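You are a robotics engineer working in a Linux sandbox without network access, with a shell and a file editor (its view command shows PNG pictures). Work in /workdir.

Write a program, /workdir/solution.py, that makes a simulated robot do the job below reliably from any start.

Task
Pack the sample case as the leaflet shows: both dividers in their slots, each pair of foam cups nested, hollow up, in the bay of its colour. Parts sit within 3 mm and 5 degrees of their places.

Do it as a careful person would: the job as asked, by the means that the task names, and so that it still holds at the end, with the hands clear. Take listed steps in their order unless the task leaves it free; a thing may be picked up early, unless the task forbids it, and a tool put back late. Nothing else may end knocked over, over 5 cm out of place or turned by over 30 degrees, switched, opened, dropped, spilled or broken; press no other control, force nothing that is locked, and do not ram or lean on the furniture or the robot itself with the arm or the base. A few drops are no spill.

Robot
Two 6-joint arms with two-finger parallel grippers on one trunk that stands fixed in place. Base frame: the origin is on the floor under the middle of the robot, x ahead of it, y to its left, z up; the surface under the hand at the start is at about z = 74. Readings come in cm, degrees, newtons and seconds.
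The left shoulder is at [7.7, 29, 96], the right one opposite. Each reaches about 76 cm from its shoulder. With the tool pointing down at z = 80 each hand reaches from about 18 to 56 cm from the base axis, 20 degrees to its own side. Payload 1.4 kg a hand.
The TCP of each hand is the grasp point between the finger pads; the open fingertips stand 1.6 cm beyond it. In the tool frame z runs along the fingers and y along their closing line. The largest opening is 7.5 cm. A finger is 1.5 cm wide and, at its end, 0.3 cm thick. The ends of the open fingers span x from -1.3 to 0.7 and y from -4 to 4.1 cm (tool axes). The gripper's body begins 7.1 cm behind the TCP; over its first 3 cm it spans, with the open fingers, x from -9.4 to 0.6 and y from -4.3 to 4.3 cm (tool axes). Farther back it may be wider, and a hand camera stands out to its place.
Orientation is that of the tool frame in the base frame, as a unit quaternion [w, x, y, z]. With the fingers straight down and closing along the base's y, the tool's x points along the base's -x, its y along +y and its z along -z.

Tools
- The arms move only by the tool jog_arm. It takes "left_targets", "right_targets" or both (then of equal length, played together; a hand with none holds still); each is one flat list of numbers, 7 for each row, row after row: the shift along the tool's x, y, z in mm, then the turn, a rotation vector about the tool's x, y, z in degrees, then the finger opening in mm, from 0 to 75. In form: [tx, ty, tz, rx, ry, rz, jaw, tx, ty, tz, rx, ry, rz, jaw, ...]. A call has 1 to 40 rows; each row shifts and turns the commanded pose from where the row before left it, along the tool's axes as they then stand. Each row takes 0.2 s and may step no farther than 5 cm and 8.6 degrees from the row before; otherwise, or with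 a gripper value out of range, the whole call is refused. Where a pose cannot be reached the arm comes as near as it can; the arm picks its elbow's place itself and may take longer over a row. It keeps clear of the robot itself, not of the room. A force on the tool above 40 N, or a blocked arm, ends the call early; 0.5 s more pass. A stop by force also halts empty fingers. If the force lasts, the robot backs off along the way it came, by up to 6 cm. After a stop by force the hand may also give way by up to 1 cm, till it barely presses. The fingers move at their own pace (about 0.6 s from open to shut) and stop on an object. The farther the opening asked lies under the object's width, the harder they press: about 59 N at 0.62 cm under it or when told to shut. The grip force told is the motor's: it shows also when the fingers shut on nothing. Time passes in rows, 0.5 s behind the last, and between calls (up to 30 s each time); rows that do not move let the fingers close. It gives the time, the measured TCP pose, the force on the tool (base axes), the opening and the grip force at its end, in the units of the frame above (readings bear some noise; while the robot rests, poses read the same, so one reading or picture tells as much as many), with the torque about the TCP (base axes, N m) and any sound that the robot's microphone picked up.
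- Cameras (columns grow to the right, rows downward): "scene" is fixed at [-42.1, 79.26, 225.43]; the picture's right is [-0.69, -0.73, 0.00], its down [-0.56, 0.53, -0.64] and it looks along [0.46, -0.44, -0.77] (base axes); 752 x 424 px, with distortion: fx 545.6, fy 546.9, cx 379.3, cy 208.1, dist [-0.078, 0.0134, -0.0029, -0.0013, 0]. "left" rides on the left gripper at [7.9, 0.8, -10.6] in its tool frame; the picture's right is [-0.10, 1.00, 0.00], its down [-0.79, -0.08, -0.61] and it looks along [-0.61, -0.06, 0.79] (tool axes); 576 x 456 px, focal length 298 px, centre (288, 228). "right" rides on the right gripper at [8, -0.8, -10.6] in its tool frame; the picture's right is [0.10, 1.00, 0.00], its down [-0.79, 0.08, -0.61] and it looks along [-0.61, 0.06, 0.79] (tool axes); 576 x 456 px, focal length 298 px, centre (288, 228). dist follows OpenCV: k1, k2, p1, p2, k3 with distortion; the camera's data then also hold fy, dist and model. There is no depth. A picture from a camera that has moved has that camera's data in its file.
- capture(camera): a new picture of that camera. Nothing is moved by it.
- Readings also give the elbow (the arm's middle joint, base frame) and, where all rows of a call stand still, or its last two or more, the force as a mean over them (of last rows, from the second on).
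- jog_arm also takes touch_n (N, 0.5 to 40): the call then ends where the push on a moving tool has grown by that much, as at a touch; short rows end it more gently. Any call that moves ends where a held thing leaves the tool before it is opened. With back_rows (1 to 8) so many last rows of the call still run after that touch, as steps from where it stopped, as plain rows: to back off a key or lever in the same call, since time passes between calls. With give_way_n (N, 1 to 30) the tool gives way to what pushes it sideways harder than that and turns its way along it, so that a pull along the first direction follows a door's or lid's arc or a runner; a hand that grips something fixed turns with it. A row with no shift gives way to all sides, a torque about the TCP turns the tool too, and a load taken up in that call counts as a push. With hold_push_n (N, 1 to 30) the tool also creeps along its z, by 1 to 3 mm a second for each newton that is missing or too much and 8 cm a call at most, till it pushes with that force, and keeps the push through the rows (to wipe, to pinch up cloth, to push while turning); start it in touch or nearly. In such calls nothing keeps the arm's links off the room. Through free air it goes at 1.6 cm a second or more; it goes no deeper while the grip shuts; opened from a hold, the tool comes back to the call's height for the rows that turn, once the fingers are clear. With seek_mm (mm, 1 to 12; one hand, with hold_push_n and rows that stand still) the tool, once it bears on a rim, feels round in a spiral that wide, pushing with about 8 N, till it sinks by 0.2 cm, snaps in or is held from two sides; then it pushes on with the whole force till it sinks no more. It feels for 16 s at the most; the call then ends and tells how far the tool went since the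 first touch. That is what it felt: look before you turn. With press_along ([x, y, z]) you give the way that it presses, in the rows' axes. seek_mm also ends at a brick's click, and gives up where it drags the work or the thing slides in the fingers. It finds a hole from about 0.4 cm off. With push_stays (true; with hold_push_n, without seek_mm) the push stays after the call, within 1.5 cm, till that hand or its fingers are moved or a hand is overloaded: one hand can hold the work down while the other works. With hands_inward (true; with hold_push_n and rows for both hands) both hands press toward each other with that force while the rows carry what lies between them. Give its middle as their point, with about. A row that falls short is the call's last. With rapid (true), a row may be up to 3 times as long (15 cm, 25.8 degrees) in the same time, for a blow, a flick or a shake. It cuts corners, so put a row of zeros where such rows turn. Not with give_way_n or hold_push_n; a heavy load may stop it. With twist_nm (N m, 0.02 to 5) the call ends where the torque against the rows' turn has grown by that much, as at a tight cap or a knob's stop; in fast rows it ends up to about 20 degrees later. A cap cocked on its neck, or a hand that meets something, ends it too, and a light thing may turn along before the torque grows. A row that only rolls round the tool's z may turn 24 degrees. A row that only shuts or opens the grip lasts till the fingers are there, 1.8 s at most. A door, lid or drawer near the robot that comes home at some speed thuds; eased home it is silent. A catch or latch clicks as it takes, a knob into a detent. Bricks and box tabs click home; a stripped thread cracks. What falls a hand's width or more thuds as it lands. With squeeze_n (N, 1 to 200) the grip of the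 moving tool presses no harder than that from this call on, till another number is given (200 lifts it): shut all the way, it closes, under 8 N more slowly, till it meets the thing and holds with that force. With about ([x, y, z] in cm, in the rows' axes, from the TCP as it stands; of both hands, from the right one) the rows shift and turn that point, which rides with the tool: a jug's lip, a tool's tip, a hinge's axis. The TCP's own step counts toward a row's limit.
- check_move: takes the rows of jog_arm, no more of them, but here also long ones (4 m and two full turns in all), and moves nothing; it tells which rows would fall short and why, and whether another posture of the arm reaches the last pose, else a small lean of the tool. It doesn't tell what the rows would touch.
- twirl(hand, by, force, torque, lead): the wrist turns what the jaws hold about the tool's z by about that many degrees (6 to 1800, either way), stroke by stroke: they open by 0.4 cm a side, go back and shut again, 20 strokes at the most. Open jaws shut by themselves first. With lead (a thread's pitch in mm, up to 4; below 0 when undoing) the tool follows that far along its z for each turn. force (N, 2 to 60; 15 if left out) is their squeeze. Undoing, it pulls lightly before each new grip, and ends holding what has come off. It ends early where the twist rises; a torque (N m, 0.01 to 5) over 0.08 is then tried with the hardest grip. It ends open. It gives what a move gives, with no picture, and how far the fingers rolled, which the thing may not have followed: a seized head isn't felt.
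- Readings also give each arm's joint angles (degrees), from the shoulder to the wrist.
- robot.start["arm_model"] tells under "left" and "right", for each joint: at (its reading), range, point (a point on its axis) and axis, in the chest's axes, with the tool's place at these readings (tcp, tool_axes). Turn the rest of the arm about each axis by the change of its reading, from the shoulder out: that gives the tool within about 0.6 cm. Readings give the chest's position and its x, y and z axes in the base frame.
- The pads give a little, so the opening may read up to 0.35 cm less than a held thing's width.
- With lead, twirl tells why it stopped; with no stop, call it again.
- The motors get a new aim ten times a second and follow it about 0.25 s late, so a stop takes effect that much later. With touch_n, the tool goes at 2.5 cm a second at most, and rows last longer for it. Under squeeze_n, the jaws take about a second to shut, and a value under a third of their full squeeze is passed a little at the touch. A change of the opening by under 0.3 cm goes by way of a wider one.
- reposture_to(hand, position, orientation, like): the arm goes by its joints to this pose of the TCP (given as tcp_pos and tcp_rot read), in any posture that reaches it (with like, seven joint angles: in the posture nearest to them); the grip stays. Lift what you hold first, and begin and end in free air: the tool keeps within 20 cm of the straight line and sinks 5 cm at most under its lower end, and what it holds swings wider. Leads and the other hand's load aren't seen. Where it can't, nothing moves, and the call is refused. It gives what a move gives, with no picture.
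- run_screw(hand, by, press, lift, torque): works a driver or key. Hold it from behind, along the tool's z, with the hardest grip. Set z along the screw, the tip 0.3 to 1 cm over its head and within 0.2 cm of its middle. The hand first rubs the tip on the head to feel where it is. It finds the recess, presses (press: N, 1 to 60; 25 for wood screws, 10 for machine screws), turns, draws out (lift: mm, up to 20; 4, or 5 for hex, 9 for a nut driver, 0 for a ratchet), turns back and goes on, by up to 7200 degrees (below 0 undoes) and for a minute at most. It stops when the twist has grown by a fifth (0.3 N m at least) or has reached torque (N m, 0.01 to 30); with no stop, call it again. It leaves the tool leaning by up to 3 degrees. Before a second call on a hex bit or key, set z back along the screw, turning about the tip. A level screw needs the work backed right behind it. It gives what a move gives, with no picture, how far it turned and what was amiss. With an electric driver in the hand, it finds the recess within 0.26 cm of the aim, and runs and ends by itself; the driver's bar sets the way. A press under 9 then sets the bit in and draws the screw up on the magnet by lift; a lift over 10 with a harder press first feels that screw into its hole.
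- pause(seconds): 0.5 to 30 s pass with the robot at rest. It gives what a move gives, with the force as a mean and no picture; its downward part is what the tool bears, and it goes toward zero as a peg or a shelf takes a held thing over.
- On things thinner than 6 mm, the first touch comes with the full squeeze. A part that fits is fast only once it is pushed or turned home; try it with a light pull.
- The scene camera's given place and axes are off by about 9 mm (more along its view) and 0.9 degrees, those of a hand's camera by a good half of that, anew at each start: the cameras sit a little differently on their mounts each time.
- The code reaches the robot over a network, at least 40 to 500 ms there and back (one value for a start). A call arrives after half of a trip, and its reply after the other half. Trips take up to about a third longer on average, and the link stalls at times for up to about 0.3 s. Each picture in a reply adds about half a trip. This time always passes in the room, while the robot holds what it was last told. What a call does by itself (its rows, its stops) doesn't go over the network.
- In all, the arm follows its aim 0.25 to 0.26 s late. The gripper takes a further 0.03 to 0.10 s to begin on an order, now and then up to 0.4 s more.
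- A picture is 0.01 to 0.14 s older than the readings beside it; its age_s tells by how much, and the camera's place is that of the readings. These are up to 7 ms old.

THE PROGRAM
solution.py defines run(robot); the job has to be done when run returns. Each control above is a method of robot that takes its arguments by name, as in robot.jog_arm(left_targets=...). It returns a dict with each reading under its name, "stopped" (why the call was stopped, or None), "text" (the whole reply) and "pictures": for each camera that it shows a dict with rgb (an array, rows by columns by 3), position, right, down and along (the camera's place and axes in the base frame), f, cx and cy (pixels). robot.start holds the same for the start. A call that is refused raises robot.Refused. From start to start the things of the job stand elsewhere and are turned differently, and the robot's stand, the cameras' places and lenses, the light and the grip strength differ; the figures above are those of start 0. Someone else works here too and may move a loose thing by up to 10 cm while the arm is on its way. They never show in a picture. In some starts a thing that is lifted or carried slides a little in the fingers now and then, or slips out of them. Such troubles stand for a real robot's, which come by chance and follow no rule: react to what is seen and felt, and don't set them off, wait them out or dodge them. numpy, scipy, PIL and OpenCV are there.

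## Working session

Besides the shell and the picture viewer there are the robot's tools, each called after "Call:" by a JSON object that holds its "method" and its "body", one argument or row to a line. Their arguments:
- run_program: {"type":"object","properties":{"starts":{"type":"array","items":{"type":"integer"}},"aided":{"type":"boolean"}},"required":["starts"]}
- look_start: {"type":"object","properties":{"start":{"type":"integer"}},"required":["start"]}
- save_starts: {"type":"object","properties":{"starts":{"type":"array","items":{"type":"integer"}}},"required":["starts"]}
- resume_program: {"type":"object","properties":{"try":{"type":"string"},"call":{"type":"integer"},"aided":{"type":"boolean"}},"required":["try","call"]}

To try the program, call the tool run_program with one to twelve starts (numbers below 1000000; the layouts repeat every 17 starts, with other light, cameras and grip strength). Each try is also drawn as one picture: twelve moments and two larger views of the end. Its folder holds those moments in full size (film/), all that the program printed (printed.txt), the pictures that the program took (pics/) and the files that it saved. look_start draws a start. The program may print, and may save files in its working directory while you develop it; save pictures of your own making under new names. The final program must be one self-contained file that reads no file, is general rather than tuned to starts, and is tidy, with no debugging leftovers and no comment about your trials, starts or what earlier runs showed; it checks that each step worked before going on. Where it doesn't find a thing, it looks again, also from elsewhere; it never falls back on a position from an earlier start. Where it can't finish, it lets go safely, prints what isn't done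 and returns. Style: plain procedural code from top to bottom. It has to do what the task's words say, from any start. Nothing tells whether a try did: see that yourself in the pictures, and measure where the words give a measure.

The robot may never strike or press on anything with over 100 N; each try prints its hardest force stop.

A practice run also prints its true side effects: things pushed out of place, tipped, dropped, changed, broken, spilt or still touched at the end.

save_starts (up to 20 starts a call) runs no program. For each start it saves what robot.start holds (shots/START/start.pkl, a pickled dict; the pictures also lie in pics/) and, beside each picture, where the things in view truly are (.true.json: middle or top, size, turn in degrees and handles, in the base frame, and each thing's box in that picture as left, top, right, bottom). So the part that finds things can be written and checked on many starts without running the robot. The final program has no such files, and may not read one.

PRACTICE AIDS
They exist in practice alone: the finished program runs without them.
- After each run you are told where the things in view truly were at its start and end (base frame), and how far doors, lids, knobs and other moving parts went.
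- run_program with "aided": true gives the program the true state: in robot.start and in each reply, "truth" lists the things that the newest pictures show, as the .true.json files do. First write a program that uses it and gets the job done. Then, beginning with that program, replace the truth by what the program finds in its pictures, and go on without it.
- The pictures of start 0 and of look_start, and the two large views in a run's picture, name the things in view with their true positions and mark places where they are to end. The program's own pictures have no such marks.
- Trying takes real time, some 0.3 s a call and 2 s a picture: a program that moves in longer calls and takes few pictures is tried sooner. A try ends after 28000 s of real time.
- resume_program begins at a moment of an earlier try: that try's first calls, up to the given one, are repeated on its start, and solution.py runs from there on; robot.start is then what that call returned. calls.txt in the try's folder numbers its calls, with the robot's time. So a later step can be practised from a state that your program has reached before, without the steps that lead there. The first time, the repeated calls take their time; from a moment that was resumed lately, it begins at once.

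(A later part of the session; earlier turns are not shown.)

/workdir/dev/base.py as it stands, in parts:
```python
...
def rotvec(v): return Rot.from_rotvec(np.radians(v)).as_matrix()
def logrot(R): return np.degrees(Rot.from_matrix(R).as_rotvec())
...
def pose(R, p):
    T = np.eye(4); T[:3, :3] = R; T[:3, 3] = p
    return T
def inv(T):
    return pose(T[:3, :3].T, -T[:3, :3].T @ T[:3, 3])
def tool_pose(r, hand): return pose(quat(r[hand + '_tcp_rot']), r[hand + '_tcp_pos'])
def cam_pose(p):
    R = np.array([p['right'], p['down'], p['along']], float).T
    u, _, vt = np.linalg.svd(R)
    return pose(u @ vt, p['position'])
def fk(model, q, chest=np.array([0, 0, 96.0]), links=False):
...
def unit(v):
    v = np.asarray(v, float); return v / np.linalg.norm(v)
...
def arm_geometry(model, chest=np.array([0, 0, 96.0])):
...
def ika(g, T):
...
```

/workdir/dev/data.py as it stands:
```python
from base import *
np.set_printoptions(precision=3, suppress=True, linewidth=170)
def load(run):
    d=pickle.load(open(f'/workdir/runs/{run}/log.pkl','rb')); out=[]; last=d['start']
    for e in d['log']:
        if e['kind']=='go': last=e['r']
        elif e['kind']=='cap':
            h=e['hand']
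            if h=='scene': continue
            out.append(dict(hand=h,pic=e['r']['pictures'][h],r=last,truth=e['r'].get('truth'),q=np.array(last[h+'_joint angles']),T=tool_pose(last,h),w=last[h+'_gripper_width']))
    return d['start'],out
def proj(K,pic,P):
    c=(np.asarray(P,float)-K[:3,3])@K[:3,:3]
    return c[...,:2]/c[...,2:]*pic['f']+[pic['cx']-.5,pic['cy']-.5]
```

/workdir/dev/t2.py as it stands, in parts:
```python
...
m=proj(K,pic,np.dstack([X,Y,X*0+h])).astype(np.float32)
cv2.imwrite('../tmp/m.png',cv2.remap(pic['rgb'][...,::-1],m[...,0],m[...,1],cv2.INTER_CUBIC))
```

View /workdir/tmp/m.png

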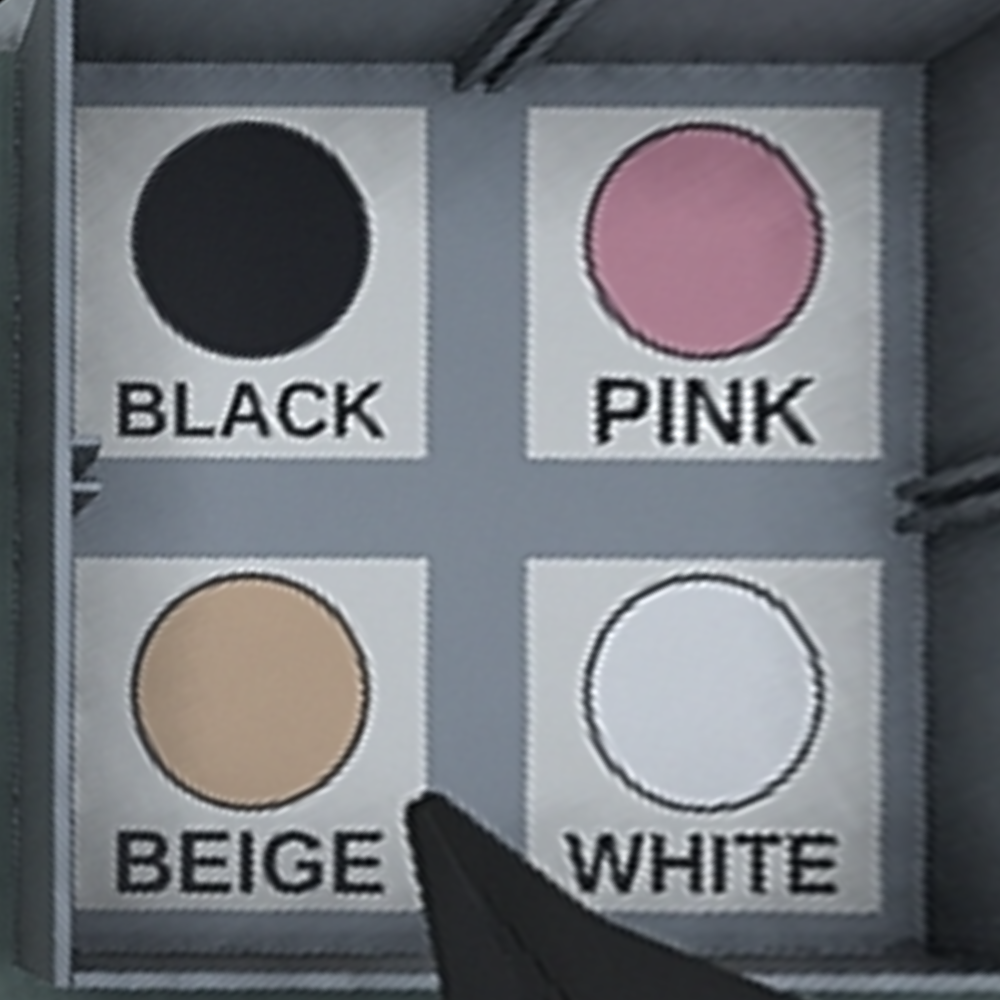

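```bash
cd /workdir/dev && cat > edge.py <<'EOF'
from data import *
def prep(pic):
    return cv2.GaussianBlur(pic['rgb'].astype(np.float32), (0, 0), 0.7)
def sample(img, uv):
    uv = uv.astype(np.float32); sh = uv.shape[:-1]; uv = uv.reshape(-1, sh[-1], 2)
    return cv2.remap(img, uv[..., 0], uv[..., 1], cv2.INTER_LINEAR, borderMode=cv2.BORDER_REPLICATE).reshape(*sh, -1)
def line(a, b, side, step=0.5):
    a, b = np.array(a, float), np.array(b, float); n = max(2, int(np.linalg.norm(b - a) / step))
    t = (np.arange(n) + .5)[:, None] / n
    return np.c_[a + t * (b - a), np.tile(unit(b - a), (n, 1)), np.tile(side, (n, 1))]
G0 = dict(wall=0.3, floor=0.3, mid=5.825, card=4.6, disc=3.1, dx=1.1, outer=11.8, top=5.0, midy=5.825, cardy=4.6)
def case_edges(g):
    E = []; kinds = []
    def add(e, k): E.append(e); kinds.extend([k] * len(e))
    for k in range(4):
        R = rotvec([0, 0, 90 * k]); rot = lambda e: (e.reshape(-1, 3, 3) @ R.T).reshape(-1, 9)
        o, i = g['outer'], g['outer'] - g['wall']
        add(rot(line([o, -11.3, g['top']], [o, 11.3, g['top']], [-1, 0, 0])), 0)
        add(rot(line([i, -11.3, g['top']], [i, 11.3, g['top']], [1, 0, 0])), 1)
        for s in (-1, 1):
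            add(rot(line([i, s * 1.5, g['floor']], [i, s * 10.5, g['floor']], [-1, 0, 0], 1)), 4)
    for sx in (-1, 1):
        for sy in (-1, 1):
            c = np.array([sx * g['mid'], sy * g['midy'], g['floor']])
            for k in range(4):
                R = rotvec([0, 0, 90 * k]); a = g['card'] if k % 2 == 0 else g['cardy']
                add(line(c + R @ [a, -4.2, 0], c + R @ [a, 4.2, 0], R @ [-1, 0, 0]), 2)
            a = np.arange(32) * np.pi / 16; r = np.c_[np.cos(a), np.sin(a), 0 * a]
            add(np.c_[c + [g['dx'], 0, 0] + g['disc'] * r, np.cross([0, 0, 1], r), r], 3)
    return np.vstack(E), np.array(kinds)
def hidden_by_walls(P, eye):
    t = (5.0 - P[:, 2]) / (eye[2] - P[:, 2])
    X = P + t[:, None] * (eye - P)
    return (P[:, 2] < 4.9) & (np.abs(X[:, :2]).max(1) > 11.3)
def hand_mask(pic, w):
    return None
def frame(K, pic, E):
    uv = proj(K, pic, E[:, :3]); t = proj(K, pic, E[:, :3] + .01 * E[:, 3:6]) - uv
    t /= np.linalg.norm(t, axis=1)[:, None]; n = np.c_[-t[:, 1], t[:, 0]]
    n *= np.where(((proj(K, pic, E[:, :3] + .01 * E[:, 6:9]) - uv) * n).sum(1) < 0, -1, 1)[:, None]
    ok = ((E[:, :3] - K[:3, 3]) @ K[:3, 2] > 2) & (uv > 3).all(1) & (uv < np.array(pic['rgb'].shape[1::-1]) - 4).all(1)
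    return uv, t, n, ok
def search(img, uv, t, n, reach):
    s = np.arange(-reach - 1, reach + 1.01, .5)
    pr = sum(sample(img, (uv + k * t)[:, None] + s[None, :, None] * n[:, None]) for k in (-1.2, 0, 1.2)).mean(2) / 3
    d = (pr[:, 2:] - pr[:, :-2]) / (pr[:, 1:-1].mean(1, keepdims=True) + 20); s = s[1:-1]
    peak = (d[:, 1:-1] >= d[:, 2:]) & (d[:, 1:-1] > d[:, :-2])
    sc = np.minimum(d[:, 1:-1], .08) * peak * np.exp(-.5 * (s[1:-1] / reach) ** 2 * 2)
    k = sc.argmax(1) + 1; r = np.arange(len(k)); a, b, c = d[r, k - 1], d[r, k], d[r, k + 1]
    off = s[k] + .25 * (a - c) / np.minimum(a - 2 * b + c, -1e-6)
    return uv + off[:, None] * n, (sc.max(1) > .012)
def nudge(K, x): return pose(rotvec(x[:3]) @ K[:3, :3], K[:3, 3] + x[3:6])
def free(d, uv):
    u, v = uv.T; w = d['w']; 
    cx = 297 if d['hand'] == 'left' else 279
    half = 12 + w * 10.5 + (v - 190) * (0.55 + 0.04 * w)
    inner = w * 9.5 - 12
    return (v < 185) | ((v < 340) & ((np.abs(u - cx) > half + 8) | (np.abs(u - cx) < inner)))
def fit_case(d, K0, g=G0, reaches=(10, 7, 5, 3, 2, 2)):
    pic = d['pic']; img = d.setdefault('img', prep(pic)); E, kind = case_edges(g); K = K0
    for reach in reaches:
        uv, t, n, ok = frame(K, pic, E); ok &= ~hidden_by_walls(E[:, :3], K[:3, 3]) & free(d, uv)
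        idx = np.where(ok)[0]
        if len(idx) < 20: return K, 0, None
        m, good = search(img, uv[idx], t[idx], n[idx], reach); idx2, m = idx[good], m[good]
        f = lambda x: ((proj(nudge(K, x), pic, E[idx2, :3]) - m) * n[idx2]).sum(1)
        s = least_squares(f, np.zeros(6), loss='cauchy', f_scale=reach / 5, max_nfev=8); K = nudge(K, s.x)
    return K, (np.abs(s.fun) < .7).sum() / max(len(idx), 150), (idx2, m, n[idx2], s.fun)
def coarse(d, K0, g=G0, span=9):
    pic = d['pic']; L = np.log(prep(pic).mean(2) + 20); L = cv2.GaussianBlur(L, (0, 0), 3)
    gr = np.dstack([cv2.Sobel(L, -1, 1, 0), cv2.Sobel(L, -1, 0, 1)]) / 8
    gr /= np.linalg.norm(gr, axis=2, keepdims=True) + .01
    V, U = np.mgrid[:456, :576]; gr *= free(d, np.c_[U.ravel(), V.ravel()]).reshape(456, 576, 1)
    E, kind = case_edges(g); E = E[(kind == 2) | (kind == 3) | (kind == 0)][::2]
    E = E[~hidden_by_walls(E[:, :3], K0[:3, 3])]
    uv, t, n, ok = frame(K0, pic, E)
    a = np.arange(-span, span + .1, 1.0); W = np.array(np.meshgrid(a, a, a[::2])).reshape(3, -1).T
    Rs = Rot.from_rotvec(np.radians(W)).as_matrix()
    c = ((E[:, :3] - K0[:3, 3]) @ K0[:3, :3]) @ Rs
    uv = (c[..., :2] / np.maximum(c[..., 2:], 1) * pic['f'] + [287.5, 227.5]).astype(np.float32)
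    sc = (cv2.remap(gr, uv[..., 0], uv[..., 1], cv2.INTER_LINEAR) * n).sum((1, 2))
    out = []
    for k in range(4):
        i = sc.argmax(); out.append(pose(K0[:3, :3] @ Rs[i], K0[:3, 3])); sc[np.abs(W - W[i]).max(1) < 2.1] = -1e9
    return out
EOF
cat > t3.py <<'EOF'
from edge import *
import scipy.sparse as sp
ALL=[]
for run,c in (('004_start4',[46,5.5,74.8]),('004_start16',[46,.5,74.8])):
    st,D=load(run)
    for d in D:
        K0=cam_pose(d['pic']); K0[:3,3]-=c
        best=max((fit_case(d,K) for K in coarse(d,K0)),key=lambda r:r[1])
        d.update(K=best[0],K0=K0,sc=best[1],M=best[2],run=run,c=np.array(c),st={k:v for k,v in st.items() if k!='pictures'}); ALL.append(d)
    print(np.round([d['sc'] for d in D],2))
g=dict(G0); keys=['wall','floor','mid','card','disc','dx','midy','cardy']
for it in range(3):
    S=[d for d in ALL if d['sc']>.4][::2]
    def f(x):
        gg=dict(g); gg.update(zip(keys,x[:len(keys)])); E,_=case_edges(gg)
        return np.concatenate([((proj(nudge(d['K'],x[len(keys)+6*i:]),d['pic'],E[d['M'][0],:3])-d['M'][1])*d['M'][2]).sum(1) for i,d in enumerate(S)])
    spn=sp.hstack([np.ones((sum(len(d['M'][0]) for d in S),len(keys))),sp.block_diag([np.ones((len(d['M'][0]),6)) for d in S])])
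    s=least_squares(f,np.r_[[g[k] for k in keys],np.zeros(6*len(S))],jac_sparsity=spn,loss='cauchy',f_scale=.4,x_scale='jac',max_nfev=25)
    g.update(zip(keys,s.x[:len(keys)])); print({k:round(float(v),3) for k,v in g.items()},np.median(np.abs(s.fun)))
    for d in ALL: d['K'],d['sc'],d['M']=fit_case(d,d['K'],g,(4,3,2,2))
print(np.round([d['sc'] for d in ALL],2))
for d in ALL: d.pop('img')
pickle.dump((g,ALL),open('../tmp/calib.pkl','wb'))
EOF
time python3 t3.py
```

```text
[0.82 0.75 0.63 0.69 0.69 0.67 0.67 0.74 0.71 0.68 0.62 0.71 0.81 0.74 0.71 0.69 0.76 0.72 0.69 0.68 0.68 0.87 0.77 0.63 0.8  0.56 0.66 0.8  0.82 0.78 0.78 0.78 0.76
 0.6  0.79 0.56 0.69 0.62 0.61 0.77 0.6  0.64 0.63 0.65 0.6  0.64 0.68 0.76 0.69 0.85 0.74 0.77 0.78 0.77 0.64 0.71 0.85 0.71 0.76 0.71 0.67 0.61 0.71 0.68 0.7  0.76]
[0.76 0.73 0.62 0.63 0.65 0.59 0.74 0.67 0.63 0.61 0.63 0.67 0.66 0.7  0.72 0.65 0.77 0.7  0.65 0.73 0.72 0.72 0.77 0.61 0.65 0.74 0.73 0.73 0.67 0.73 0.62 0.62 0.63
 0.62 0.65 0.75 0.65 0.79 0.66 0.65 0.68 0.59 0.63 0.62 0.67 0.72 0.73 0.7  0.73 0.66 0.64 0.76 0.7  0.71 0.71 0.71 0.81 0.66 0.83 0.76 0.83 0.67 0.81 0.78 0.79 0.78
 0.7 ]
{'wall': 0.353, 'floor': 0.423, 'mid': 5.821, 'card': 4.531, 'disc': 3.078, 'dx': 1.1, 'outer': 11.8, 'top': 5.0, 'midy': 5.821, 'cardy': 4.529} 0.1765853888572504
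{'wall': 0.365, 'floor': 0.458, 'mid': 5.81, 'card': 4.519, 'disc': 3.072, 'dx': 1.091, 'outer': 11.8, 'top': 5.0, 'midy': 5.811, 'cardy': 4.518} 0.10862999339710631
{'wall': 0.368, 'floor': 0.468, 'mid': 5.807, 'card': 4.516, 'disc': 3.071, 'dx': 1.089, 'outer': 11.8, 'top': 5.0, 'midy': 5.808, 'cardy': 4.516} 0.09997189869078608
[0.99 0.91 0.95 0.93 0.92 0.92 0.96 0.91 0.94 0.94 0.91 0.92 1.   0.94 0.9  0.94 0.95 0.93 0.94 0.94 0.95 0.97 0.92 0.92 0.93 0.87 0.93 0.95 0.97 0.94 0.94 0.94 0.93
 0.93 0.94 0.93 0.91 0.95 0.94 0.91 0.91 0.96 0.95 0.91 0.93 0.93 0.94 0.98 0.89 0.98 0.92 0.88 0.87 0.88 0.96 0.89 0.96 0.93 0.98 0.93 0.93 0.91 0.91 0.91 0.91 0.9
 0.93 0.92 0.94 0.89 0.9  0.91 0.94 0.95 0.85 0.86 0.85 0.89 0.83 0.91 0.92 0.92 0.93 0.89 0.94 0.92 0.93 0.93 0.93 0.87 0.92 0.91 0.92 0.93 0.9  0.92 0.92 0.93 0.93
 0.91 0.88 0.88 0.92 0.89 0.81 0.93 0.89 0.87 0.85 0.85 0.95 0.92 0.9  0.93 0.75 0.96 0.9  0.89 0.9  0.9  0.89 0.93 0.88 0.89 0.92 0.91 0.95 0.8  0.92 0.91 0.91 0.91
 0.84]
real	1m5.466s
user	1m10.379s
sys	0m3.168s
```

```bash
cd /workdir/dev && cat > t4.py <<'EOF'
from edge import *
g,ALL=pickle.load(open('../tmp/calib.pkl','rb'))
def axes(m,q):
    E,Ts=fk(m,q,links=True)
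    A=np.array([Ts[i][:3,:3]@unit(m['axis'][i]) for i in J]); P=np.array([Ts[i][:3,:3]@np.array(m['point'][i])+Ts[i][:3,3]+[0,0,96] for i in J])
    return E,A,P
def feats(d,m):
    E,A,P=axes(m,d['q']); c=d['K0'][:3,3]+d['c']
    Jac=np.vstack([np.cross(A,c-P).T*np.pi/180,A.T])
    W=E[:3,3]+E[:3,:3]@[-4.4,0,-16.63]
    masses=[((P[1]+P[2])/2,1.4,1),((P[2]+P[3])/2,1.0,2),((P[3]+W)/2,.45,3),(W,.4,4),(E[:3,3]+E[:3,:3]@[-3.5,0,-10],.7,5)]
    tau=np.array([sum(A[j]@np.cross((p-P[j])/100,[0,0,-9.81*mm]) for p,mm,k in masses if k>=j) for j in range(6)])
    return Jac,tau,E
if __name__=='__main__':
  for run in ('004_start4','004_start16'):
    for h in ('left','right'):
        D=[d for d in ALL if d['run']==run and d['hand']==h]; m=D[0]['st']['arm_model'][h]
        Y=np.array([np.r_[d['K'][:3,3]-d['K0'][:3,3],logrot(d['K'][:3,:3]@d['K0'][:3,:3].T)] for d in D])
        F=[feats(d,m) for d in D]
        print(run,h,'raw',Y.mean(0),Y.std(0))
        for name in ('off','off+grav','off+grav+sign','off+grav+sign+base'):
            A=[]
            for d,(Jac,tau,E) in zip(D,F):
                R=E[:3,:3]; M=np.zeros((6,6)); M[:3,:3]=R; M[3:,3:]=R
                a=[Jac,M]
                if 'grav' in name: a.append((Jac*tau)[:,1:])
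                if 'sign' in name: a.append((Jac*np.tanh(tau/.05))[:,3:])
                if 'base' in name:
                    c=d['K0'][:3,3]+d['c']-[6,30 if h=='left' else -30,92]
                    a.append(np.block([[np.eye(3),np.cross(np.eye(3),c).T*np.pi/180],[np.zeros((3,3)),np.eye(3)]]))
                A.append(np.hstack(a))
            A=np.array(A); w=np.array([3,3,3,1,1,1.])
            Aw=(A*w[None,:,None]).reshape(-1,A.shape[2]); x=np.linalg.solve(Aw.T@Aw+np.eye(A.shape[2])*.02,Aw.T@(Y*w).ravel())
            res=Y-A@x
            print('  ',name,res.std(0),'\n      ',np.round(x,2))
EOF
python3 t4.py
```

```text
004_start4 left raw [-1.855  0.137 -0.05  -2.778 -3.641  0.385] [0.493 0.567 0.498 0.775 0.787 0.233]
   off [0.27  0.31  0.386 0.28  0.357 0.133] 
       [ 1.08 -2.94  4.9  -6.37 -0.64  1.48  1.21 -0.54 -1.09 -0.93 -0.    0.11]
   off+grav [0.251 0.328 0.17  0.505 0.447 0.143] 
       [ 1.11 -5.67  5.05 -5.83 -0.54  1.43  1.17 -0.53 -0.86 -0.84 -0.27  0.03  0.28 -0.06  0.18  1.82  2.1 ]
   off+grav+sign [0.246 0.324 0.16  0.518 0.45  0.154] 
       [ 1.11 -5.6   5.78 -5.73 -0.41  1.43  1.16 -0.54 -0.84 -0.75 -0.39  0.05  0.28 -0.21 -0.82 -1.27  0.05  0.34  0.5   0.35]
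   off+grav+sign+base [0.038 0.045 0.029 0.059 0.061 0.106] 
       [-0.06  0.03  0.22 -4.29 -1.21  0.23  0.9  -0.42 -0.47 -0.74 -0.03 -0.12  0.04 -0.05  0.45  0.77 -0.   -0.    0.05  0.09 -1.86  0.35  0.07  0.05 -0.78  0.06]
004_start4 right raw [ 0.875 -0.618  0.082 -1.281  1.754  3.256] [0.271 0.454 0.247 1.231 0.834 0.304]
   off [0.087 0.163 0.098 0.171 0.118 0.131] 
       [-0.87  1.28 -1.67  2.31 -1.61 -2.53 -0.42 -0.29  0.07  0.15 -0.04 -1.59]
   off+grav [0.073 0.145 0.097 0.198 0.109 0.124] 
       [-0.87  1.62 -0.37  2.2  -1.61 -2.42 -0.39 -0.32  0.13  0.14 -0.06 -1.69 -0.03 -0.29  0.95  0.12 -2.3 ]
   off+grav+sign [0.071 0.141 0.095 0.206 0.1   0.141] 
       [-0.87  1.63 -0.52  2.09 -1.62 -2.4  -0.4  -0.32  0.1   0.15 -0.06 -1.71 -0.03 -0.24  0.79 -0.76 -0.02  0.09  0.13 -0.38]
   off+grav+sign+base [0.05  0.059 0.026 0.052 0.05  0.104] 
       [-0.24  0.45 -0.39  1.66 -1.96 -1.83 -0.3  -0.33  0.09  0.25 -0.16 -1.81  0.03  0.06  0.32  0.8   0.01  0.11  0.08  0.04  0.73  0.06  0.07 -0.03 -0.56 -0.24]
004_start16 left raw [0.088 0.179 0.088 2.417 0.47  0.164] [0.16  0.156 0.176 0.53  0.41  0.219]
   off [0.069 0.136 0.138 0.167 0.085 0.165] 
       [-0.21  0.92 -0.85  1.6   1.14 -0.34 -0.18 -0.12 -0.13 -0.58  0.46  0.2 ]
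   off+grav [0.064 0.131 0.129 0.191 0.087 0.161] 
       [-0.22  1.32  0.41  1.49  1.13 -0.31 -0.17 -0.12 -0.12 -0.6   0.48  0.23 -0.04 -0.25  0.44 -0.19 -2.07]
   off+grav+sign [0.065 0.129 0.126 0.181 0.113 0.161] 
       [-0.22  1.31  0.12  1.45  1.12 -0.28 -0.17 -0.12 -0.14 -0.61  0.5   0.24 -0.04 -0.19  0.6   0.7  -0.02 -0.08 -0.14 -0.34]
   off+grav+sign+base [0.036 0.061 0.037 0.055 0.059 0.111] 
       [ 0.    0.68  0.57  0.96  0.38 -0.06 -0.08 -0.19 -0.15 -0.55  0.44  0.06  0.02  0.03  0.28  0.45  0.01  0.04  0.09  0.01  0.73 -0.04  0.03  0.18 -1.26 -0.  ]
004_start16 right raw [ 0.465  0.053  0.235 -0.65   0.964 -1.146] [0.29  0.367 0.169 0.276 0.373 0.121]
   off [0.066 0.106 0.092 0.137 0.093 0.109] 
       [-0.25  0.71 -0.76  1.28  0.13  0.23 -0.72 -0.24 -0.1   0.26 -0.11  0.65]
   off+grav [0.061 0.1   0.086 0.134 0.085 0.105] 
       [-0.26  0.81  0.02  1.2   0.15  0.28 -0.71 -0.25 -0.05  0.23 -0.13  0.58 -0.01 -0.17  0.64  0.49 -0.76]
   off+grav+sign [0.06  0.098 0.082 0.147 0.067 0.108] 
       [-0.26  0.82  0.02  1.15  0.13  0.28 -0.71 -0.25 -0.06  0.24 -0.13  0.59 -0.01 -0.16  0.47 -0.87 -0.03  0.09  0.2  -0.13]
   off+grav+sign+base [0.042 0.058 0.022 0.059 0.05  0.088] 
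       [-0.01  0.39 -0.01  1.04 -0.34  0.6  -0.67 -0.23 -0.08  0.3  -0.15  0.61  0.03  0.    0.31  0.49 -0.02  0.1   0.16  0.02  0.49 -0.06 -0.08 -0.07 -0.78 -0.01]
```

```bash
cd /workdir/dev && cat > t5.py <<'EOF'
from t4 import *
for run in ('004_start4','004_start16'):
    for h in ('left','right'):
        D=[d for d in ALL if d['run']==run and d['hand']==h]; m=D[0]['st']['arm_model'][h]
        Y=np.array([np.r_[d['K'][:3,3]-d['K0'][:3,3],logrot(d['K'][:3,:3]@d['K0'][:3,:3].T)] for d in D])
        F=[feats(d,m) for d in D]
        print(run,h)
        for name in ('bt','bt+grav','bt+br','bt+grav+dir','bt+grav+dir+scale'):
            A=[]; qp=np.array(m['at']); dr=np.zeros(6)
            for d,(Jac,tau,E) in zip(D,F):
                R=E[:3,:3]; M=np.zeros((6,6)); M[:3,:3]=R; M[3:,3:]=R
                a=[Jac,M,np.eye(6)[:,:3]]; sg=[3]*6+[.5]*3+[.5]*3+[2]*3
                if 'grav' in name: a.append((Jac*tau)[:,1:5]); sg+=[.1,.1,.5,.5]
                if 'dir' in name:
                    qc=ika(arm_geometry(m),d['T']); dq=(d['q']-qp)[J]; qp=d['q']
                    a.append(Jac*np.sign(np.round(dq/2))); sg+=[.2]*6
                if 'scale' in name: a.append(Jac*(d['q'][J]-[0,20,80,60,90,0])/57); sg+=[.5]*6
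                if 'br' in name:
                    c=d['K0'][:3,3]+d['c']-[6,30 if h=='left' else -30,92]
                    a.append(np.vstack([np.cross(np.eye(3),c).T*np.pi/180,np.eye(3)])[:,:2]); sg+=[1,1]
                A.append(np.hstack(a))
            A=np.array(A); w=1/np.array([.04,.04,.04,.08,.08,.08])
            Aw=(A*w[None,:,None]).reshape(-1,A.shape[2]); x=np.linalg.solve(Aw.T@Aw+np.diag(1/np.array(sg)**2),Aw.T@(Y*w).ravel())
            res=Y-A@x
            print('  ',name,res.std(0),np.round(x,2) if name!='bt+grav+dir' else '')
EOF
python3 t5.py
```

```text
004_start4 left
   bt [0.05  0.057 0.074 0.13  0.102 0.123] [-0.14  0.18 -0.08 -4.55 -0.84  0.29  0.88 -0.41 -0.5  -0.83 -0.02  0.05 -2.08  0.36  0.27]
   bt+grav [0.044 0.056 0.069 0.128 0.084 0.123] [-0.13 -0.35 -0.19 -4.33 -0.82  0.31  0.89 -0.41 -0.49 -0.83 -0.04  0.06 -2.02  0.33  0.14  0.04  0.01  0.33  0.35]
   bt+br [0.04  0.048 0.038 0.107 0.094 0.11 ] [-0.13  0.18  0.07 -4.54 -1.24  0.43  0.88 -0.38 -0.53 -0.78 -0.03  0.08 -1.95  0.41  0.2   0.29 -0.4 ]
   bt+grav+dir [0.041 0.053 0.069 0.127 0.076 0.104] 
   bt+grav+dir+scale [0.043 0.052 0.067 0.124 0.078 0.103] [-0.1   0.49 -0.52 -4.4  -0.83  0.31  0.89 -0.41 -0.55 -0.84 -0.05  0.06 -2.03  0.34  0.14 -0.06  0.08  0.25  0.   -0.05 -0.05 -0.04 -0.02 -0.04 -0.03 -0.06  0.65 -0.08
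 -0.08 -0.1   0.  ]
004_start4 right
   bt [0.057 0.065 0.056 0.135 0.126 0.128] [-0.5   0.52 -0.01  1.56 -1.61 -3.56 -0.28  0.03  0.01  0.23 -0.14 -0.21  0.61  0.09  0.16]
   bt+grav [0.051 0.063 0.056 0.089 0.073 0.123] [-0.5  -0.05  0.19  1.77 -1.6  -3.56 -0.27  0.03  0.05  0.23 -0.17 -0.22  0.66  0.14 -0.02  0.03 -0.06  0.55  0.81]
   bt+br [0.055 0.061 0.031 0.129 0.106 0.11 ] [-0.5   0.2  -0.08  1.62 -1.99 -3.52 -0.29  0.04  0.    0.22 -0.17 -0.13  0.64 -0.01  0.15 -0.55 -0.01]
   bt+grav+dir [0.05  0.062 0.055 0.079 0.068 0.112] 
   bt+grav+dir+scale [0.05  0.062 0.055 0.079 0.07  0.109] [-0.56  0.16 -0.16  2.03 -1.6  -3.56 -0.28  0.03  0.    0.23 -0.2  -0.22  0.66  0.14 -0.15  0.   -0.03  0.36  0.41 -0.06 -0.02  0.03 -0.   -0.06 -0.03  0.09  0.34 -0.
 -0.16 -0.09  0.02]
004_start16 left
   bt [0.054 0.076 0.127 0.159 0.084 0.163] [-0.02  0.31  0.55  0.88  1.16 -0.3  -0.11 -0.19 -0.15 -0.63  0.43  0.07  0.42 -0.11  0.21]
   bt+grav [0.055 0.076 0.125 0.164 0.074 0.163] [-0.02  0.31  1.23  0.91  1.16 -0.3  -0.1  -0.2  -0.14 -0.63  0.43  0.07  0.42 -0.11  0.19 -0.   -0.14  0.16  0.11]
   bt+br [0.04  0.063 0.037 0.085 0.079 0.116] [-0.01  0.46  0.69  0.94  0.38 -0.1  -0.09 -0.2  -0.2  -0.57  0.41  0.03  0.65  0.01  0.09  0.51 -0.78]
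   bt+grav+dir [0.052 0.074 0.116 0.157 0.08  0.162] 
   bt+grav+dir+scale [0.05  0.076 0.113 0.153 0.082 0.159] [-0.1   0.51  0.65  0.96  1.17 -0.26 -0.1  -0.19 -0.12 -0.62  0.43  0.07  0.44 -0.1   0.17 -0.04 -0.04  0.3   0.34 -0.03 -0.09  0.04  0.02 -0.04 -0.02  0.16  0.69  0.04
  0.05  0.17  0.06]
004_start16 right
   bt [0.063 0.071 0.077 0.123 0.107 0.107] [-0.01  0.31 -0.07  1.05  0.13  1.07 -0.68 -0.34 -0.18  0.33 -0.16  0.03  0.33 -0.02 -0.03]
   bt+grav [0.057 0.071 0.07  0.098 0.076 0.102] [-0.02 -0.23  0.56  1.23  0.14  1.05 -0.68 -0.33 -0.16  0.32 -0.17  0.04  0.39  0.02 -0.19  0.03 -0.14  0.48  0.72]
   bt+br [0.052 0.062 0.031 0.119 0.1   0.105] [-0.01  0.17 -0.04  1.05 -0.31  1.17 -0.69 -0.35 -0.18  0.31 -0.17  0.08  0.4  -0.13 -0.03 -0.48 -0.18]
   bt+grav+dir [0.057 0.071 0.071 0.095 0.07  0.098] 
   bt+grav+dir+scale [0.056 0.071 0.071 0.094 0.069 0.099] [-0.08 -0.15  0.6   1.18  0.14  1.04 -0.67 -0.33 -0.15  0.32 -0.18  0.04  0.4   0.02 -0.16  0.02 -0.14  0.59  0.56 -0.03  0.01  0.01 -0.01 -0.04 -0.03  0.09  0.07  0.
  0.1  -0.   -0.01]
```

```bash
cd /workdir/dev && cat > t6.py <<'EOF'
from data import *
import matplotlib; matplotlib.use('Agg'); import matplotlib.pyplot as plt
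fig,ax=plt.subplots(2,3,figsize=(13,7))
for run in ('004_start4','004_start16'):
    d=pickle.load(open(f'/workdir/runs/{run}/log.pkl','rb'))
    for h in ('left','right'):
        g=arm_geometry(d['start']['arm_model'][h]); prev=None; X=[];Y=[]; Cs=[]; Q=[]
        for e in d['log']:
            if e['hand']!=h: continue
            if e['kind']=='go':
                T=tool_pose(e['r'],h); Q.append(ika(g,T)-np.array(e['r'][h+'_joint angles'])[J])
                if prev is not None:
                    w=logrot(e['cmd'][:3,:3].T@prev[:3,:3])
                    B=pose(e['cmd'][:3,:3]@rotvec(w*.1),e['cmd'][:3,3]*.9+.1*prev[:3,3])
                    X.append(ika(g,e['cmd'])-ika(g,B)); Y.append(ika(g,e['cmd'])-ika(g,T))
                prev=e['cmd']
            else:
                C=inv(T)@cam_pose(e['r']['pictures'][h]); Cs.append(np.r_[C[:3,3],logrot(C[:3,:3])])
        print(run,h,np.mean(Cs,0),np.std(Cs,0),np.std(Q,0))
        X=np.array(X);Y=np.array(Y)
        for j in range(6): ax.flat[j].plot(np.clip(X[:,j],-4,4),Y[:,j],'.'); ax.flat[j].grid(True)
plt.savefig('../tmp/m.png',dpi=80)
EOF
python3 t6.py
```

```text
Traceback (most recent call last):
  File "/workdir/dev/t6.py", line 2, in <module>
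    import matplotlib; matplotlib.use('Agg'); import matplotlib.pyplot as plt
    ^^^^^^^^^^^^^^^^^
ModuleNotFoundError: No module named 'matplotlib'
```

View /workdir/tmp/m.png

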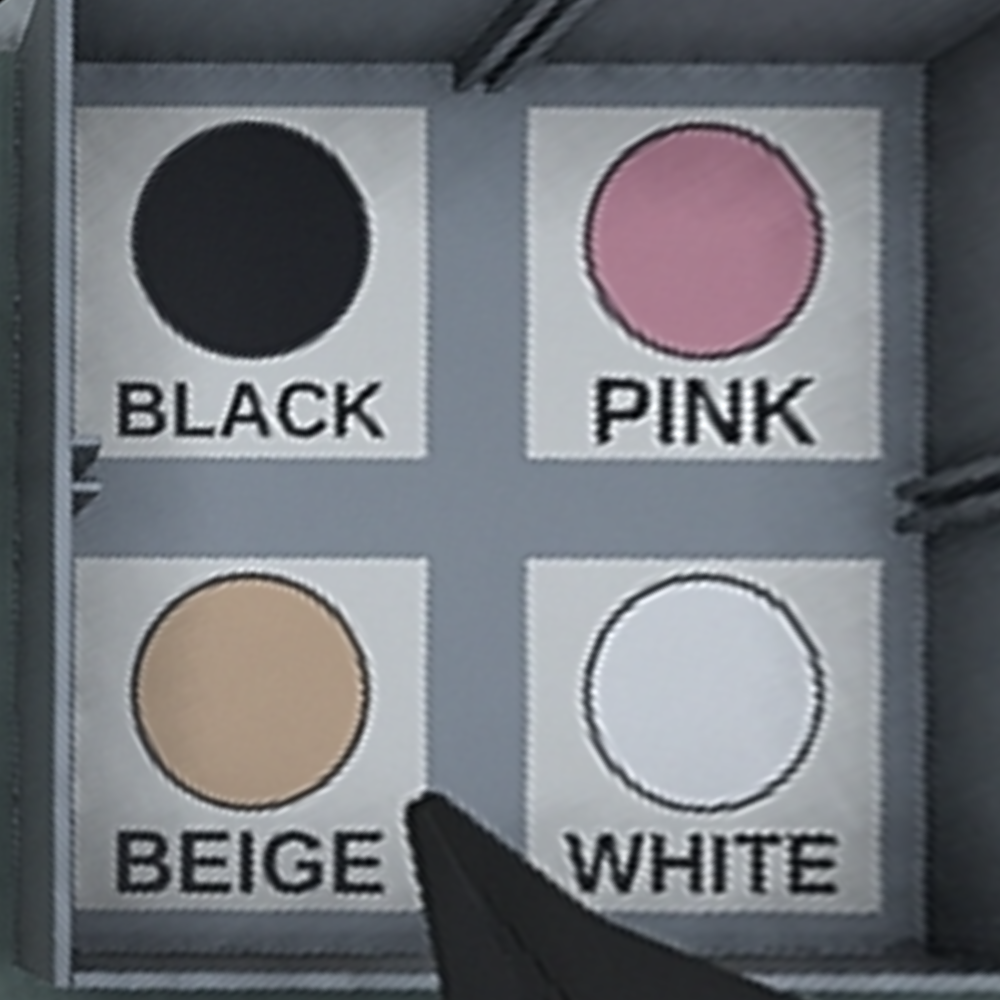

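```bash
cd /workdir/dev && sed -i '/matplotlib/d;/plt\./d' t6.py && sed -i 's/        for j in range(6): ax.*/        for sg in (1,-1): print("   ",sg,np.array([Y[sg*X[:,j]>.3,j].mean() for j in range(6)]),np.array([Y[sg*X[:,j]>.3,j].std() for j in range(6)]))/' t6.py && python3 t6.py
```

```text
004_start4 left [  7.935   0.819 -10.662 -28.459 -31.406  91.799] [0.029 0.018 0.021 0.054 0.065 0.045] [0.041 0.058 0.104 0.093 0.065 0.058]
    1 [ 0.025  0.191 -0.178  0.283  0.215  0.235] [0.048 0.229 0.17  0.222 0.157 0.128]
    -1 [-0.038 -0.083 -0.152  0.196 -0.259 -0.304] [0.072 0.113 0.287 0.253 0.124 0.133]
004_start4 right [  8.021  -0.836 -10.633 -30.532 -27.769  81.122] [0.05  0.06  0.024 0.056 0.048 0.049] [0.041 0.068 0.115 0.087 0.052 0.054]
    1 [0.045 0.109 0.297 0.104 0.28  0.303] [0.131 0.271 0.462 0.423 0.134 0.164]
    -1 [-0.107 -0.318  0.139 -0.136 -0.24  -0.263] [0.106 0.254 0.571 0.353 0.164 0.174]
004_start16 left [  7.95    0.803 -10.652 -28.459 -31.361  91.774] [0.032 0.015 0.02  0.049 0.065 0.049] [0.037 0.054 0.091 0.08  0.06  0.066]
    1 [0.007 0.198 0.134 0.362 0.245 0.221] [0.123 0.261 0.35  0.316 0.164 0.157]
    -1 [-0.116 -0.153 -0.211 -0.316 -0.32  -0.433] [0.121 0.178 0.422 0.354 0.187 0.165]
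004_start16 right [  7.988  -0.835 -10.626 -30.557 -27.733  81.063] [0.044 0.045 0.024 0.062 0.064 0.045] [0.036 0.093 0.14  0.114 0.061 0.056]
    1 [-0.007  0.244  0.223  0.171  0.27   0.411] [0.035 0.286 0.236 0.363 0.114 0.157]
    -1 [-0.123 -0.019  0.026 -0.309 -0.227 -0.286] [0.109 0.135 0.468 0.204 0.163 0.21 ]
```

```bash
cd /workdir/dev && cat > p1_math.py <<'EOF'
import cv2
import numpy as np
from scipy.optimize import least_squares
from scipy.spatial.transform import Rotation

HANDS = ('left', 'right')
UP = np.array([0.0, 0.0, 1.0])
DOWN = np.diag([-1.0, 1.0, -1.0])


# ---------------------------------------------------------------- poses

def unit(v):
    v = np.asarray(v, float)
    return v / np.linalg.norm(v, axis=-1, keepdims=True)


def wrap(angle, half=180.0):
    return (angle + half) % (2 * half) - half


def turn(vector):
    """Rotation matrix of a rotation vector in degrees."""
    return cv2.Rodrigues(np.radians(np.asarray(vector, float)))[0]


def turn_of(R):
    return np.degrees(Rotation.from_matrix(R[:3, :3]).as_rotvec())


def pose(R=np.eye(3), p=(0, 0, 0)):
    T = np.eye(4)
    T[:3, :3] = R
    T[:3, 3] = p
    return T


def inverse(T):
    return pose(T[:3, :3].T, -T[:3, :3].T @ T[:3, 3])


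def apply(T, points):
    return np.asarray(points, float) @ T[:3, :3].T + T[:3, 3]


def shifted(T, shift):
    return pose(T[:3, :3], T[:3, 3] + shift)


def nudged(T, step):
    """T shifted by step[:3] and turned about its own origin by step[3:6], in the outer frame's axes."""
    return pose(turn(step[3:6]) @ T[:3, :3], T[:3, 3] + step[:3])


def offset(T, origin):
    """The step for which nudged(origin, step) is T."""
    return np.r_[T[:3, 3] - origin[:3, 3], turn_of(T[:3, :3] @ origin[:3, :3].T)]


def square(R):
    u, _, vt = np.linalg.svd(np.asarray(R, float))
    return u @ vt


def heading(v):
    return np.degrees(np.arctan2(v[1], v[0]))


def bearing(angle):
    return np.array([np.cos(np.radians(angle)), np.sin(np.radians(angle)), 0.0])


def tilt_of(T):
    return np.degrees(np.arccos(np.clip(T[2, 2], -1, 1)))


def tool_at(p, yaw=0.0, pitch=0.0, roll=0.0):
    """Fingers down at p, camera looking toward the heading yaw; pitch swings the fingers that way."""
    return pose(turn([0, 0, yaw]) @ turn([0, -pitch, 0]) @ turn([roll, 0, 0]) @ DOWN, p)


# ---------------------------------------------------------------- the arms

# What an arm's readings miss: joint zeros (6), place and tilt of its base (5), sag of the wrist (2),
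# and the camera's seat (6). These are the spreads expected before anything is seen.
FLAW_SPREAD = np.array([2.5, 1, 1, 3.5, 2.5, 2.5, 2, 2, 1, 0.7, 0.7, 0.2, 0.2, 0.5, 0.5, 0.5, 0.6, 0.6, 0.6])
FLAW_USUAL = np.array([0.0] * 11 + [0.4, 0.5] + [0.0] * 6)
POSE_SCATTER = np.array([0.05, 0.05, 0.05, 0.1, 0.1, 0.1])


def read_pose(reply, hand):
    w, x, y, z = reply[hand + '_tcp_rot']
    return pose(Rotation.from_quat([x, y, z, w]).as_matrix(), reply[hand + '_tcp_pos'])


def camera_pose(picture):
    return pose(square(np.array([picture['right'], picture['down'], picture['along']]).T), picture['position'])


def make_arm(robot, hand):
    """Link lengths and joint conventions from the arm model, and the arm's state."""
    start = robot.start
    model = start['arm_model'][hand]
    joints = [0, 1, 3, 4, 5, 6]
    point = np.array(model['point'], float)[joints] + start['chest position']
    axis = np.array(model['axis'], float)[joints]
    tool = pose(square(np.array(model['tool_axes']).T), np.add(model['tcp'], start['chest position']))
    wrist = point[4] + axis[4] * ((point[5] - point[4]) @ axis[4])
    side = unit(axis[1])
    arm = dict(robot=robot, hand=hand, side=1 if hand == 'left' else -1,
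               base=np.r_[point[0, :2], point[1, 2]], reach=(point[1] - point[0]) @ np.cross(side, UP),
               links=np.linalg.norm([point[2] - point[1], point[3] - point[2], wrist - point[3]], axis=1),
               wrist=apply(inverse(tool), wrist),
               sign=np.sign([axis[0, 2], 1, 1, 1, axis[4] @ np.cross(wrist - point[3], side), -axis[5] @ tool[:3, 2]]))
    zero = np.array(model['at'])[joints] - arm['sign'] * posture(arm, tool)
    limits = np.sort((np.array(model['range'])[joints] - zero[:, None]) * arm['sign'][:, None], axis=1)
    limits[2, 0] = max(limits[2, 0], 12)
    arm.update(limits=limits, flaws=FLAW_USUAL.copy(), usual=FLAW_USUAL.copy(), spread=FLAW_SPREAD.copy(), fixes=[],
               read=read_pose(start, hand), jaw=75.0, width=start[hand + '_gripper_width'], held=None)
    arm['seat'] = inverse(arm['read']) @ camera_pose(start['pictures'][hand])
    return arm


def posture(arm, T):
    """Joint angles (base, shoulder, elbow, wrist pitch, wrist yaw, roll) for tool poses as read; any leading shape."""
    R = T[..., :3, :3]
    wrist = T[..., :3, 3] + R @ arm['wrist'] - arm['base']
    upper, fore, last = arm['links']
    swing = np.arctan2(wrist[..., 1], wrist[..., 0])
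    local = np.cos(swing)[..., None] * R[..., 0, :] + np.sin(swing)[..., None] * R[..., 1, :]
    across = np.cos(swing)[..., None] * R[..., 1, :] - np.sin(swing)[..., None] * R[..., 0, :]
    pitch = np.arctan2(local[..., 2], R[..., 2, 2]) % (2 * np.pi)
    back = np.cos(pitch)[..., None] * local - np.sin(pitch)[..., None] * R[..., 2, :]
    r = np.hypot(wrist[..., 0], wrist[..., 1]) - arm['reach'] - last * np.sin(pitch)
    h = wrist[..., 2] - last * np.cos(pitch)
    elbow = np.arccos(np.clip((r * r + h * h - upper ** 2 - fore ** 2) / (2 * upper * fore), -1, 1))
    shoulder = np.arctan2(r, h) - np.arctan2(fore * np.sin(elbow), upper + fore * np.cos(elbow))
    return wrap(np.degrees(np.stack([swing, shoulder, elbow, pitch - shoulder - elbow,
                                     np.arcsin(np.clip(across[..., 2], -1, 1)),
                                     np.arctan2(back[..., 1], back[..., 0])], axis=-1)))


def skeleton(arm, q):
    """Tool pose as read, and the joints' axes and places, at joint angles q."""
    out = bearing(q[0])
    side = np.array([-out[1], out[0], 0.0])
    angles = np.radians(np.cumsum(q[1:4]))[:, None]
    links = np.sin(angles) * out + np.cos(angles) * UP
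    places = arm['base'] + np.cumsum(np.vstack([0 * out, arm['reach'] * out, links * arm['links'][:, None], 0 * out]), 0)
    back = np.cos(angles[2]) * out - np.sin(angles[2]) * UP
    yaw, roll = np.radians(q[4:6])
    z = np.cos(yaw) * links[2] + np.sin(yaw) * side
    y = np.cos(yaw) * side - np.sin(yaw) * links[2]
    R = np.array([np.cos(roll) * back - np.sin(roll) * y, np.sin(roll) * back + np.cos(roll) * y, z]).T
    return pose(R, places[5] - R @ arm['wrist']), np.array([UP, side, side, side, -back, -z]), places


def joint_room(arm, T):
    """Degrees left to the nearest joint limit; below zero where T cannot be reached."""
    q = posture(arm, T)
    return np.minimum(q - arm['limits'][:, 0], arm['limits'][:, 1] - q).min(-1)


def true_tool(arm, read=None, flaws=None):
    """Where the tool really is when it is read at the given pose (by default: now)."""
    read = arm['read'] if read is None else read
    flaws = arm['flaws'] if flaws is None else flaws
    q = posture(arm, read)
    _, axes, places = skeleton(arm, q)
    lever = apply(read, [-3.5, 0, -11]) - places[3:5]
    torque = 0.1 * (axes[3:5, 1] * lever[:, 0] - axes[3:5, 0] * lever[:, 1])
    T = skeleton(arm, q + flaws[:6] + np.r_[0, 0, 0, flaws[11:13] * torque, 0])[0]
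    tilt = turn([flaws[9], flaws[10], 0])
    return pose(tilt, arm['base'] - tilt @ arm['base'] + flaws[6:9]) @ T


def camera_seat(arm, flaws=None):
    """The camera's true pose in the tool frame; its seat is taken to turn about the TCP."""
    flaws = arm['flaws'] if flaws is None else flaws
    return pose(turn(flaws[16:19]), flaws[13:16]) @ arm['seat']


def reading_for(arm, T):
    """The pose to be read when the tool really is at T."""
    read = T
    for _ in range(4):
        if joint_room(arm, read) < 0 and posture(arm, read)[2] < 1:
            break
        read = read @ inverse(true_tool(arm, read)) @ T
    return read


def calibrate(arm):
    """Fit the arm's flaws to the camera poses that its pictures of the case have given."""
    def misfit(flaws):
        seat = camera_seat(arm, flaws)
        rows = [weight @ offset(true_tool(arm, read, flaws) @ seat, seen) for read, seen, weight in arm['fixes']]
        rows = [row / (1 + row @ row / 30) ** 0.25 for row in rows]
        return np.concatenate(rows + [(flaws - arm['usual']) / arm['spread']])
    arm['flaws'] = least_squares(misfit, arm['flaws'], x_scale=arm['spread'], max_nfev=6).x
EOF
cat > t7.py <<'EOF'
exec(open('p1_math.py').read())
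import pickle,time,types
np.set_printoptions(precision=2, suppress=True, linewidth=170)
g,ALL=pickle.load(open('../tmp/calib.pkl','rb'))
for s in (4,16):
  robot=types.SimpleNamespace(start=pickle.load(open(f'../shots/{s}/start.pkl','rb')))
  for h in HANDS:
    arm=make_arm(robot,h)
    D=[d for d in ALL if d['run']==f'004_start{s}' and d['hand']==h]
    assert np.abs(skeleton(arm,posture(arm,D[3]['T']))[0]-D[3]['T']).max()<1e-6
    F=[(camera_pose(d['pic'])@inverse(arm['seat']),shifted(d['K'],d['c']),np.diag(1/POSE_SCATTER)) for d in D]
    for n in (1,3,6,9,40):
        arm['fixes']=F[:n]; t=time.time(); calibrate(arm); t=time.time()-t
        E=np.array([offset(true_tool(arm,r),k@inverse(camera_seat(arm))) for r,k,_ in F])
        print(s,h,n,np.sqrt((E**2).mean(0)),round(t,2))
    print(np.round(arm['flaws'],3).tolist())
print(arm['limits'])
EOF
python3 t7.py
```

```text
4 left 1 [0.46 0.53 0.32 0.5  0.38 0.2 ] 0.04
4 left 3 [0.09 0.19 0.11 0.35 0.21 0.16] 0.1
4 left 6 [0.05 0.06 0.04 0.07 0.1  0.12] 0.27
4 left 9 [0.05 0.06 0.03 0.08 0.08 0.11] 0.41
4 left 40 [0.05 0.06 0.03 0.07 0.06 0.11] 1.46
[0.146, 0.536, 0.021, -4.547, -1.268, 0.385, -1.996, 0.375, 0.254, 0.108, -0.743, 0.354, 0.74, 0.916, -0.234, -0.447, -0.775, 0.009, 0.004]
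4 right 1 [0.29 0.23 0.11 0.68 0.47 0.58] 0.05
4 right 3 [0.11 0.08 0.07 0.18 0.19 0.11] 0.13
4 right 6 [0.07 0.07 0.05 0.12 0.09 0.11] 0.26
4 right 9 [0.07 0.08 0.04 0.1  0.08 0.12] 0.32
4 right 40 [0.06 0.06 0.03 0.08 0.07 0.11] 1.37
[-0.468, 0.751, -0.174, 1.647, 1.913, 3.458, 0.648, 0.025, 0.144, -0.179, -0.462, 0.467, 0.808, -0.28, -0.016, 0.047, 0.223, -0.14, -0.197]
16 left 1 [0.12 0.18 0.19 0.41 0.51 0.19] 0.05
16 left 3 [0.1  0.1  0.08 0.41 0.22 0.23] 0.14
16 left 6 [0.05 0.06 0.04 0.06 0.07 0.11] 0.3
16 left 9 [0.05 0.07 0.04 0.06 0.06 0.11] 0.41
16 left 40 [0.05 0.06 0.04 0.06 0.05 0.11] 1.59
[0.004, 0.838, 0.652, 0.938, 0.37, -0.12, 0.594, -0.029, 0.08, 0.247, -1.14, 0.313, 0.693, 0.004, -0.096, -0.073, -0.569, 0.448, 0.018]
16 right 1 [0.27 0.48 0.16 0.26 0.18 0.17] 0.06
16 right 3 [0.1  0.11 0.06 0.11 0.1  0.1 ] 0.15
16 right 6 [0.06 0.07 0.03 0.12 0.11 0.1 ] 0.3
16 right 9 [0.07 0.07 0.03 0.08 0.09 0.09] 0.41
16 right 40 [0.05 0.07 0.03 0.06 0.07 0.09] 1.55
[-0.025, 0.574, -0.067, 1.017, 0.326, -1.105, 0.38, -0.082, -0.016, -0.199, -0.591, 0.443, 0.89, -0.713, -0.394, -0.111, 0.281, -0.144, 0.107]
[[-148.    173.  ]
 [ -87.99  118.01]
 [  12.    161.22]
 [ -74.22  101.78]
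 [ -88.     88.  ]
 [-117.99  118.01]]
```

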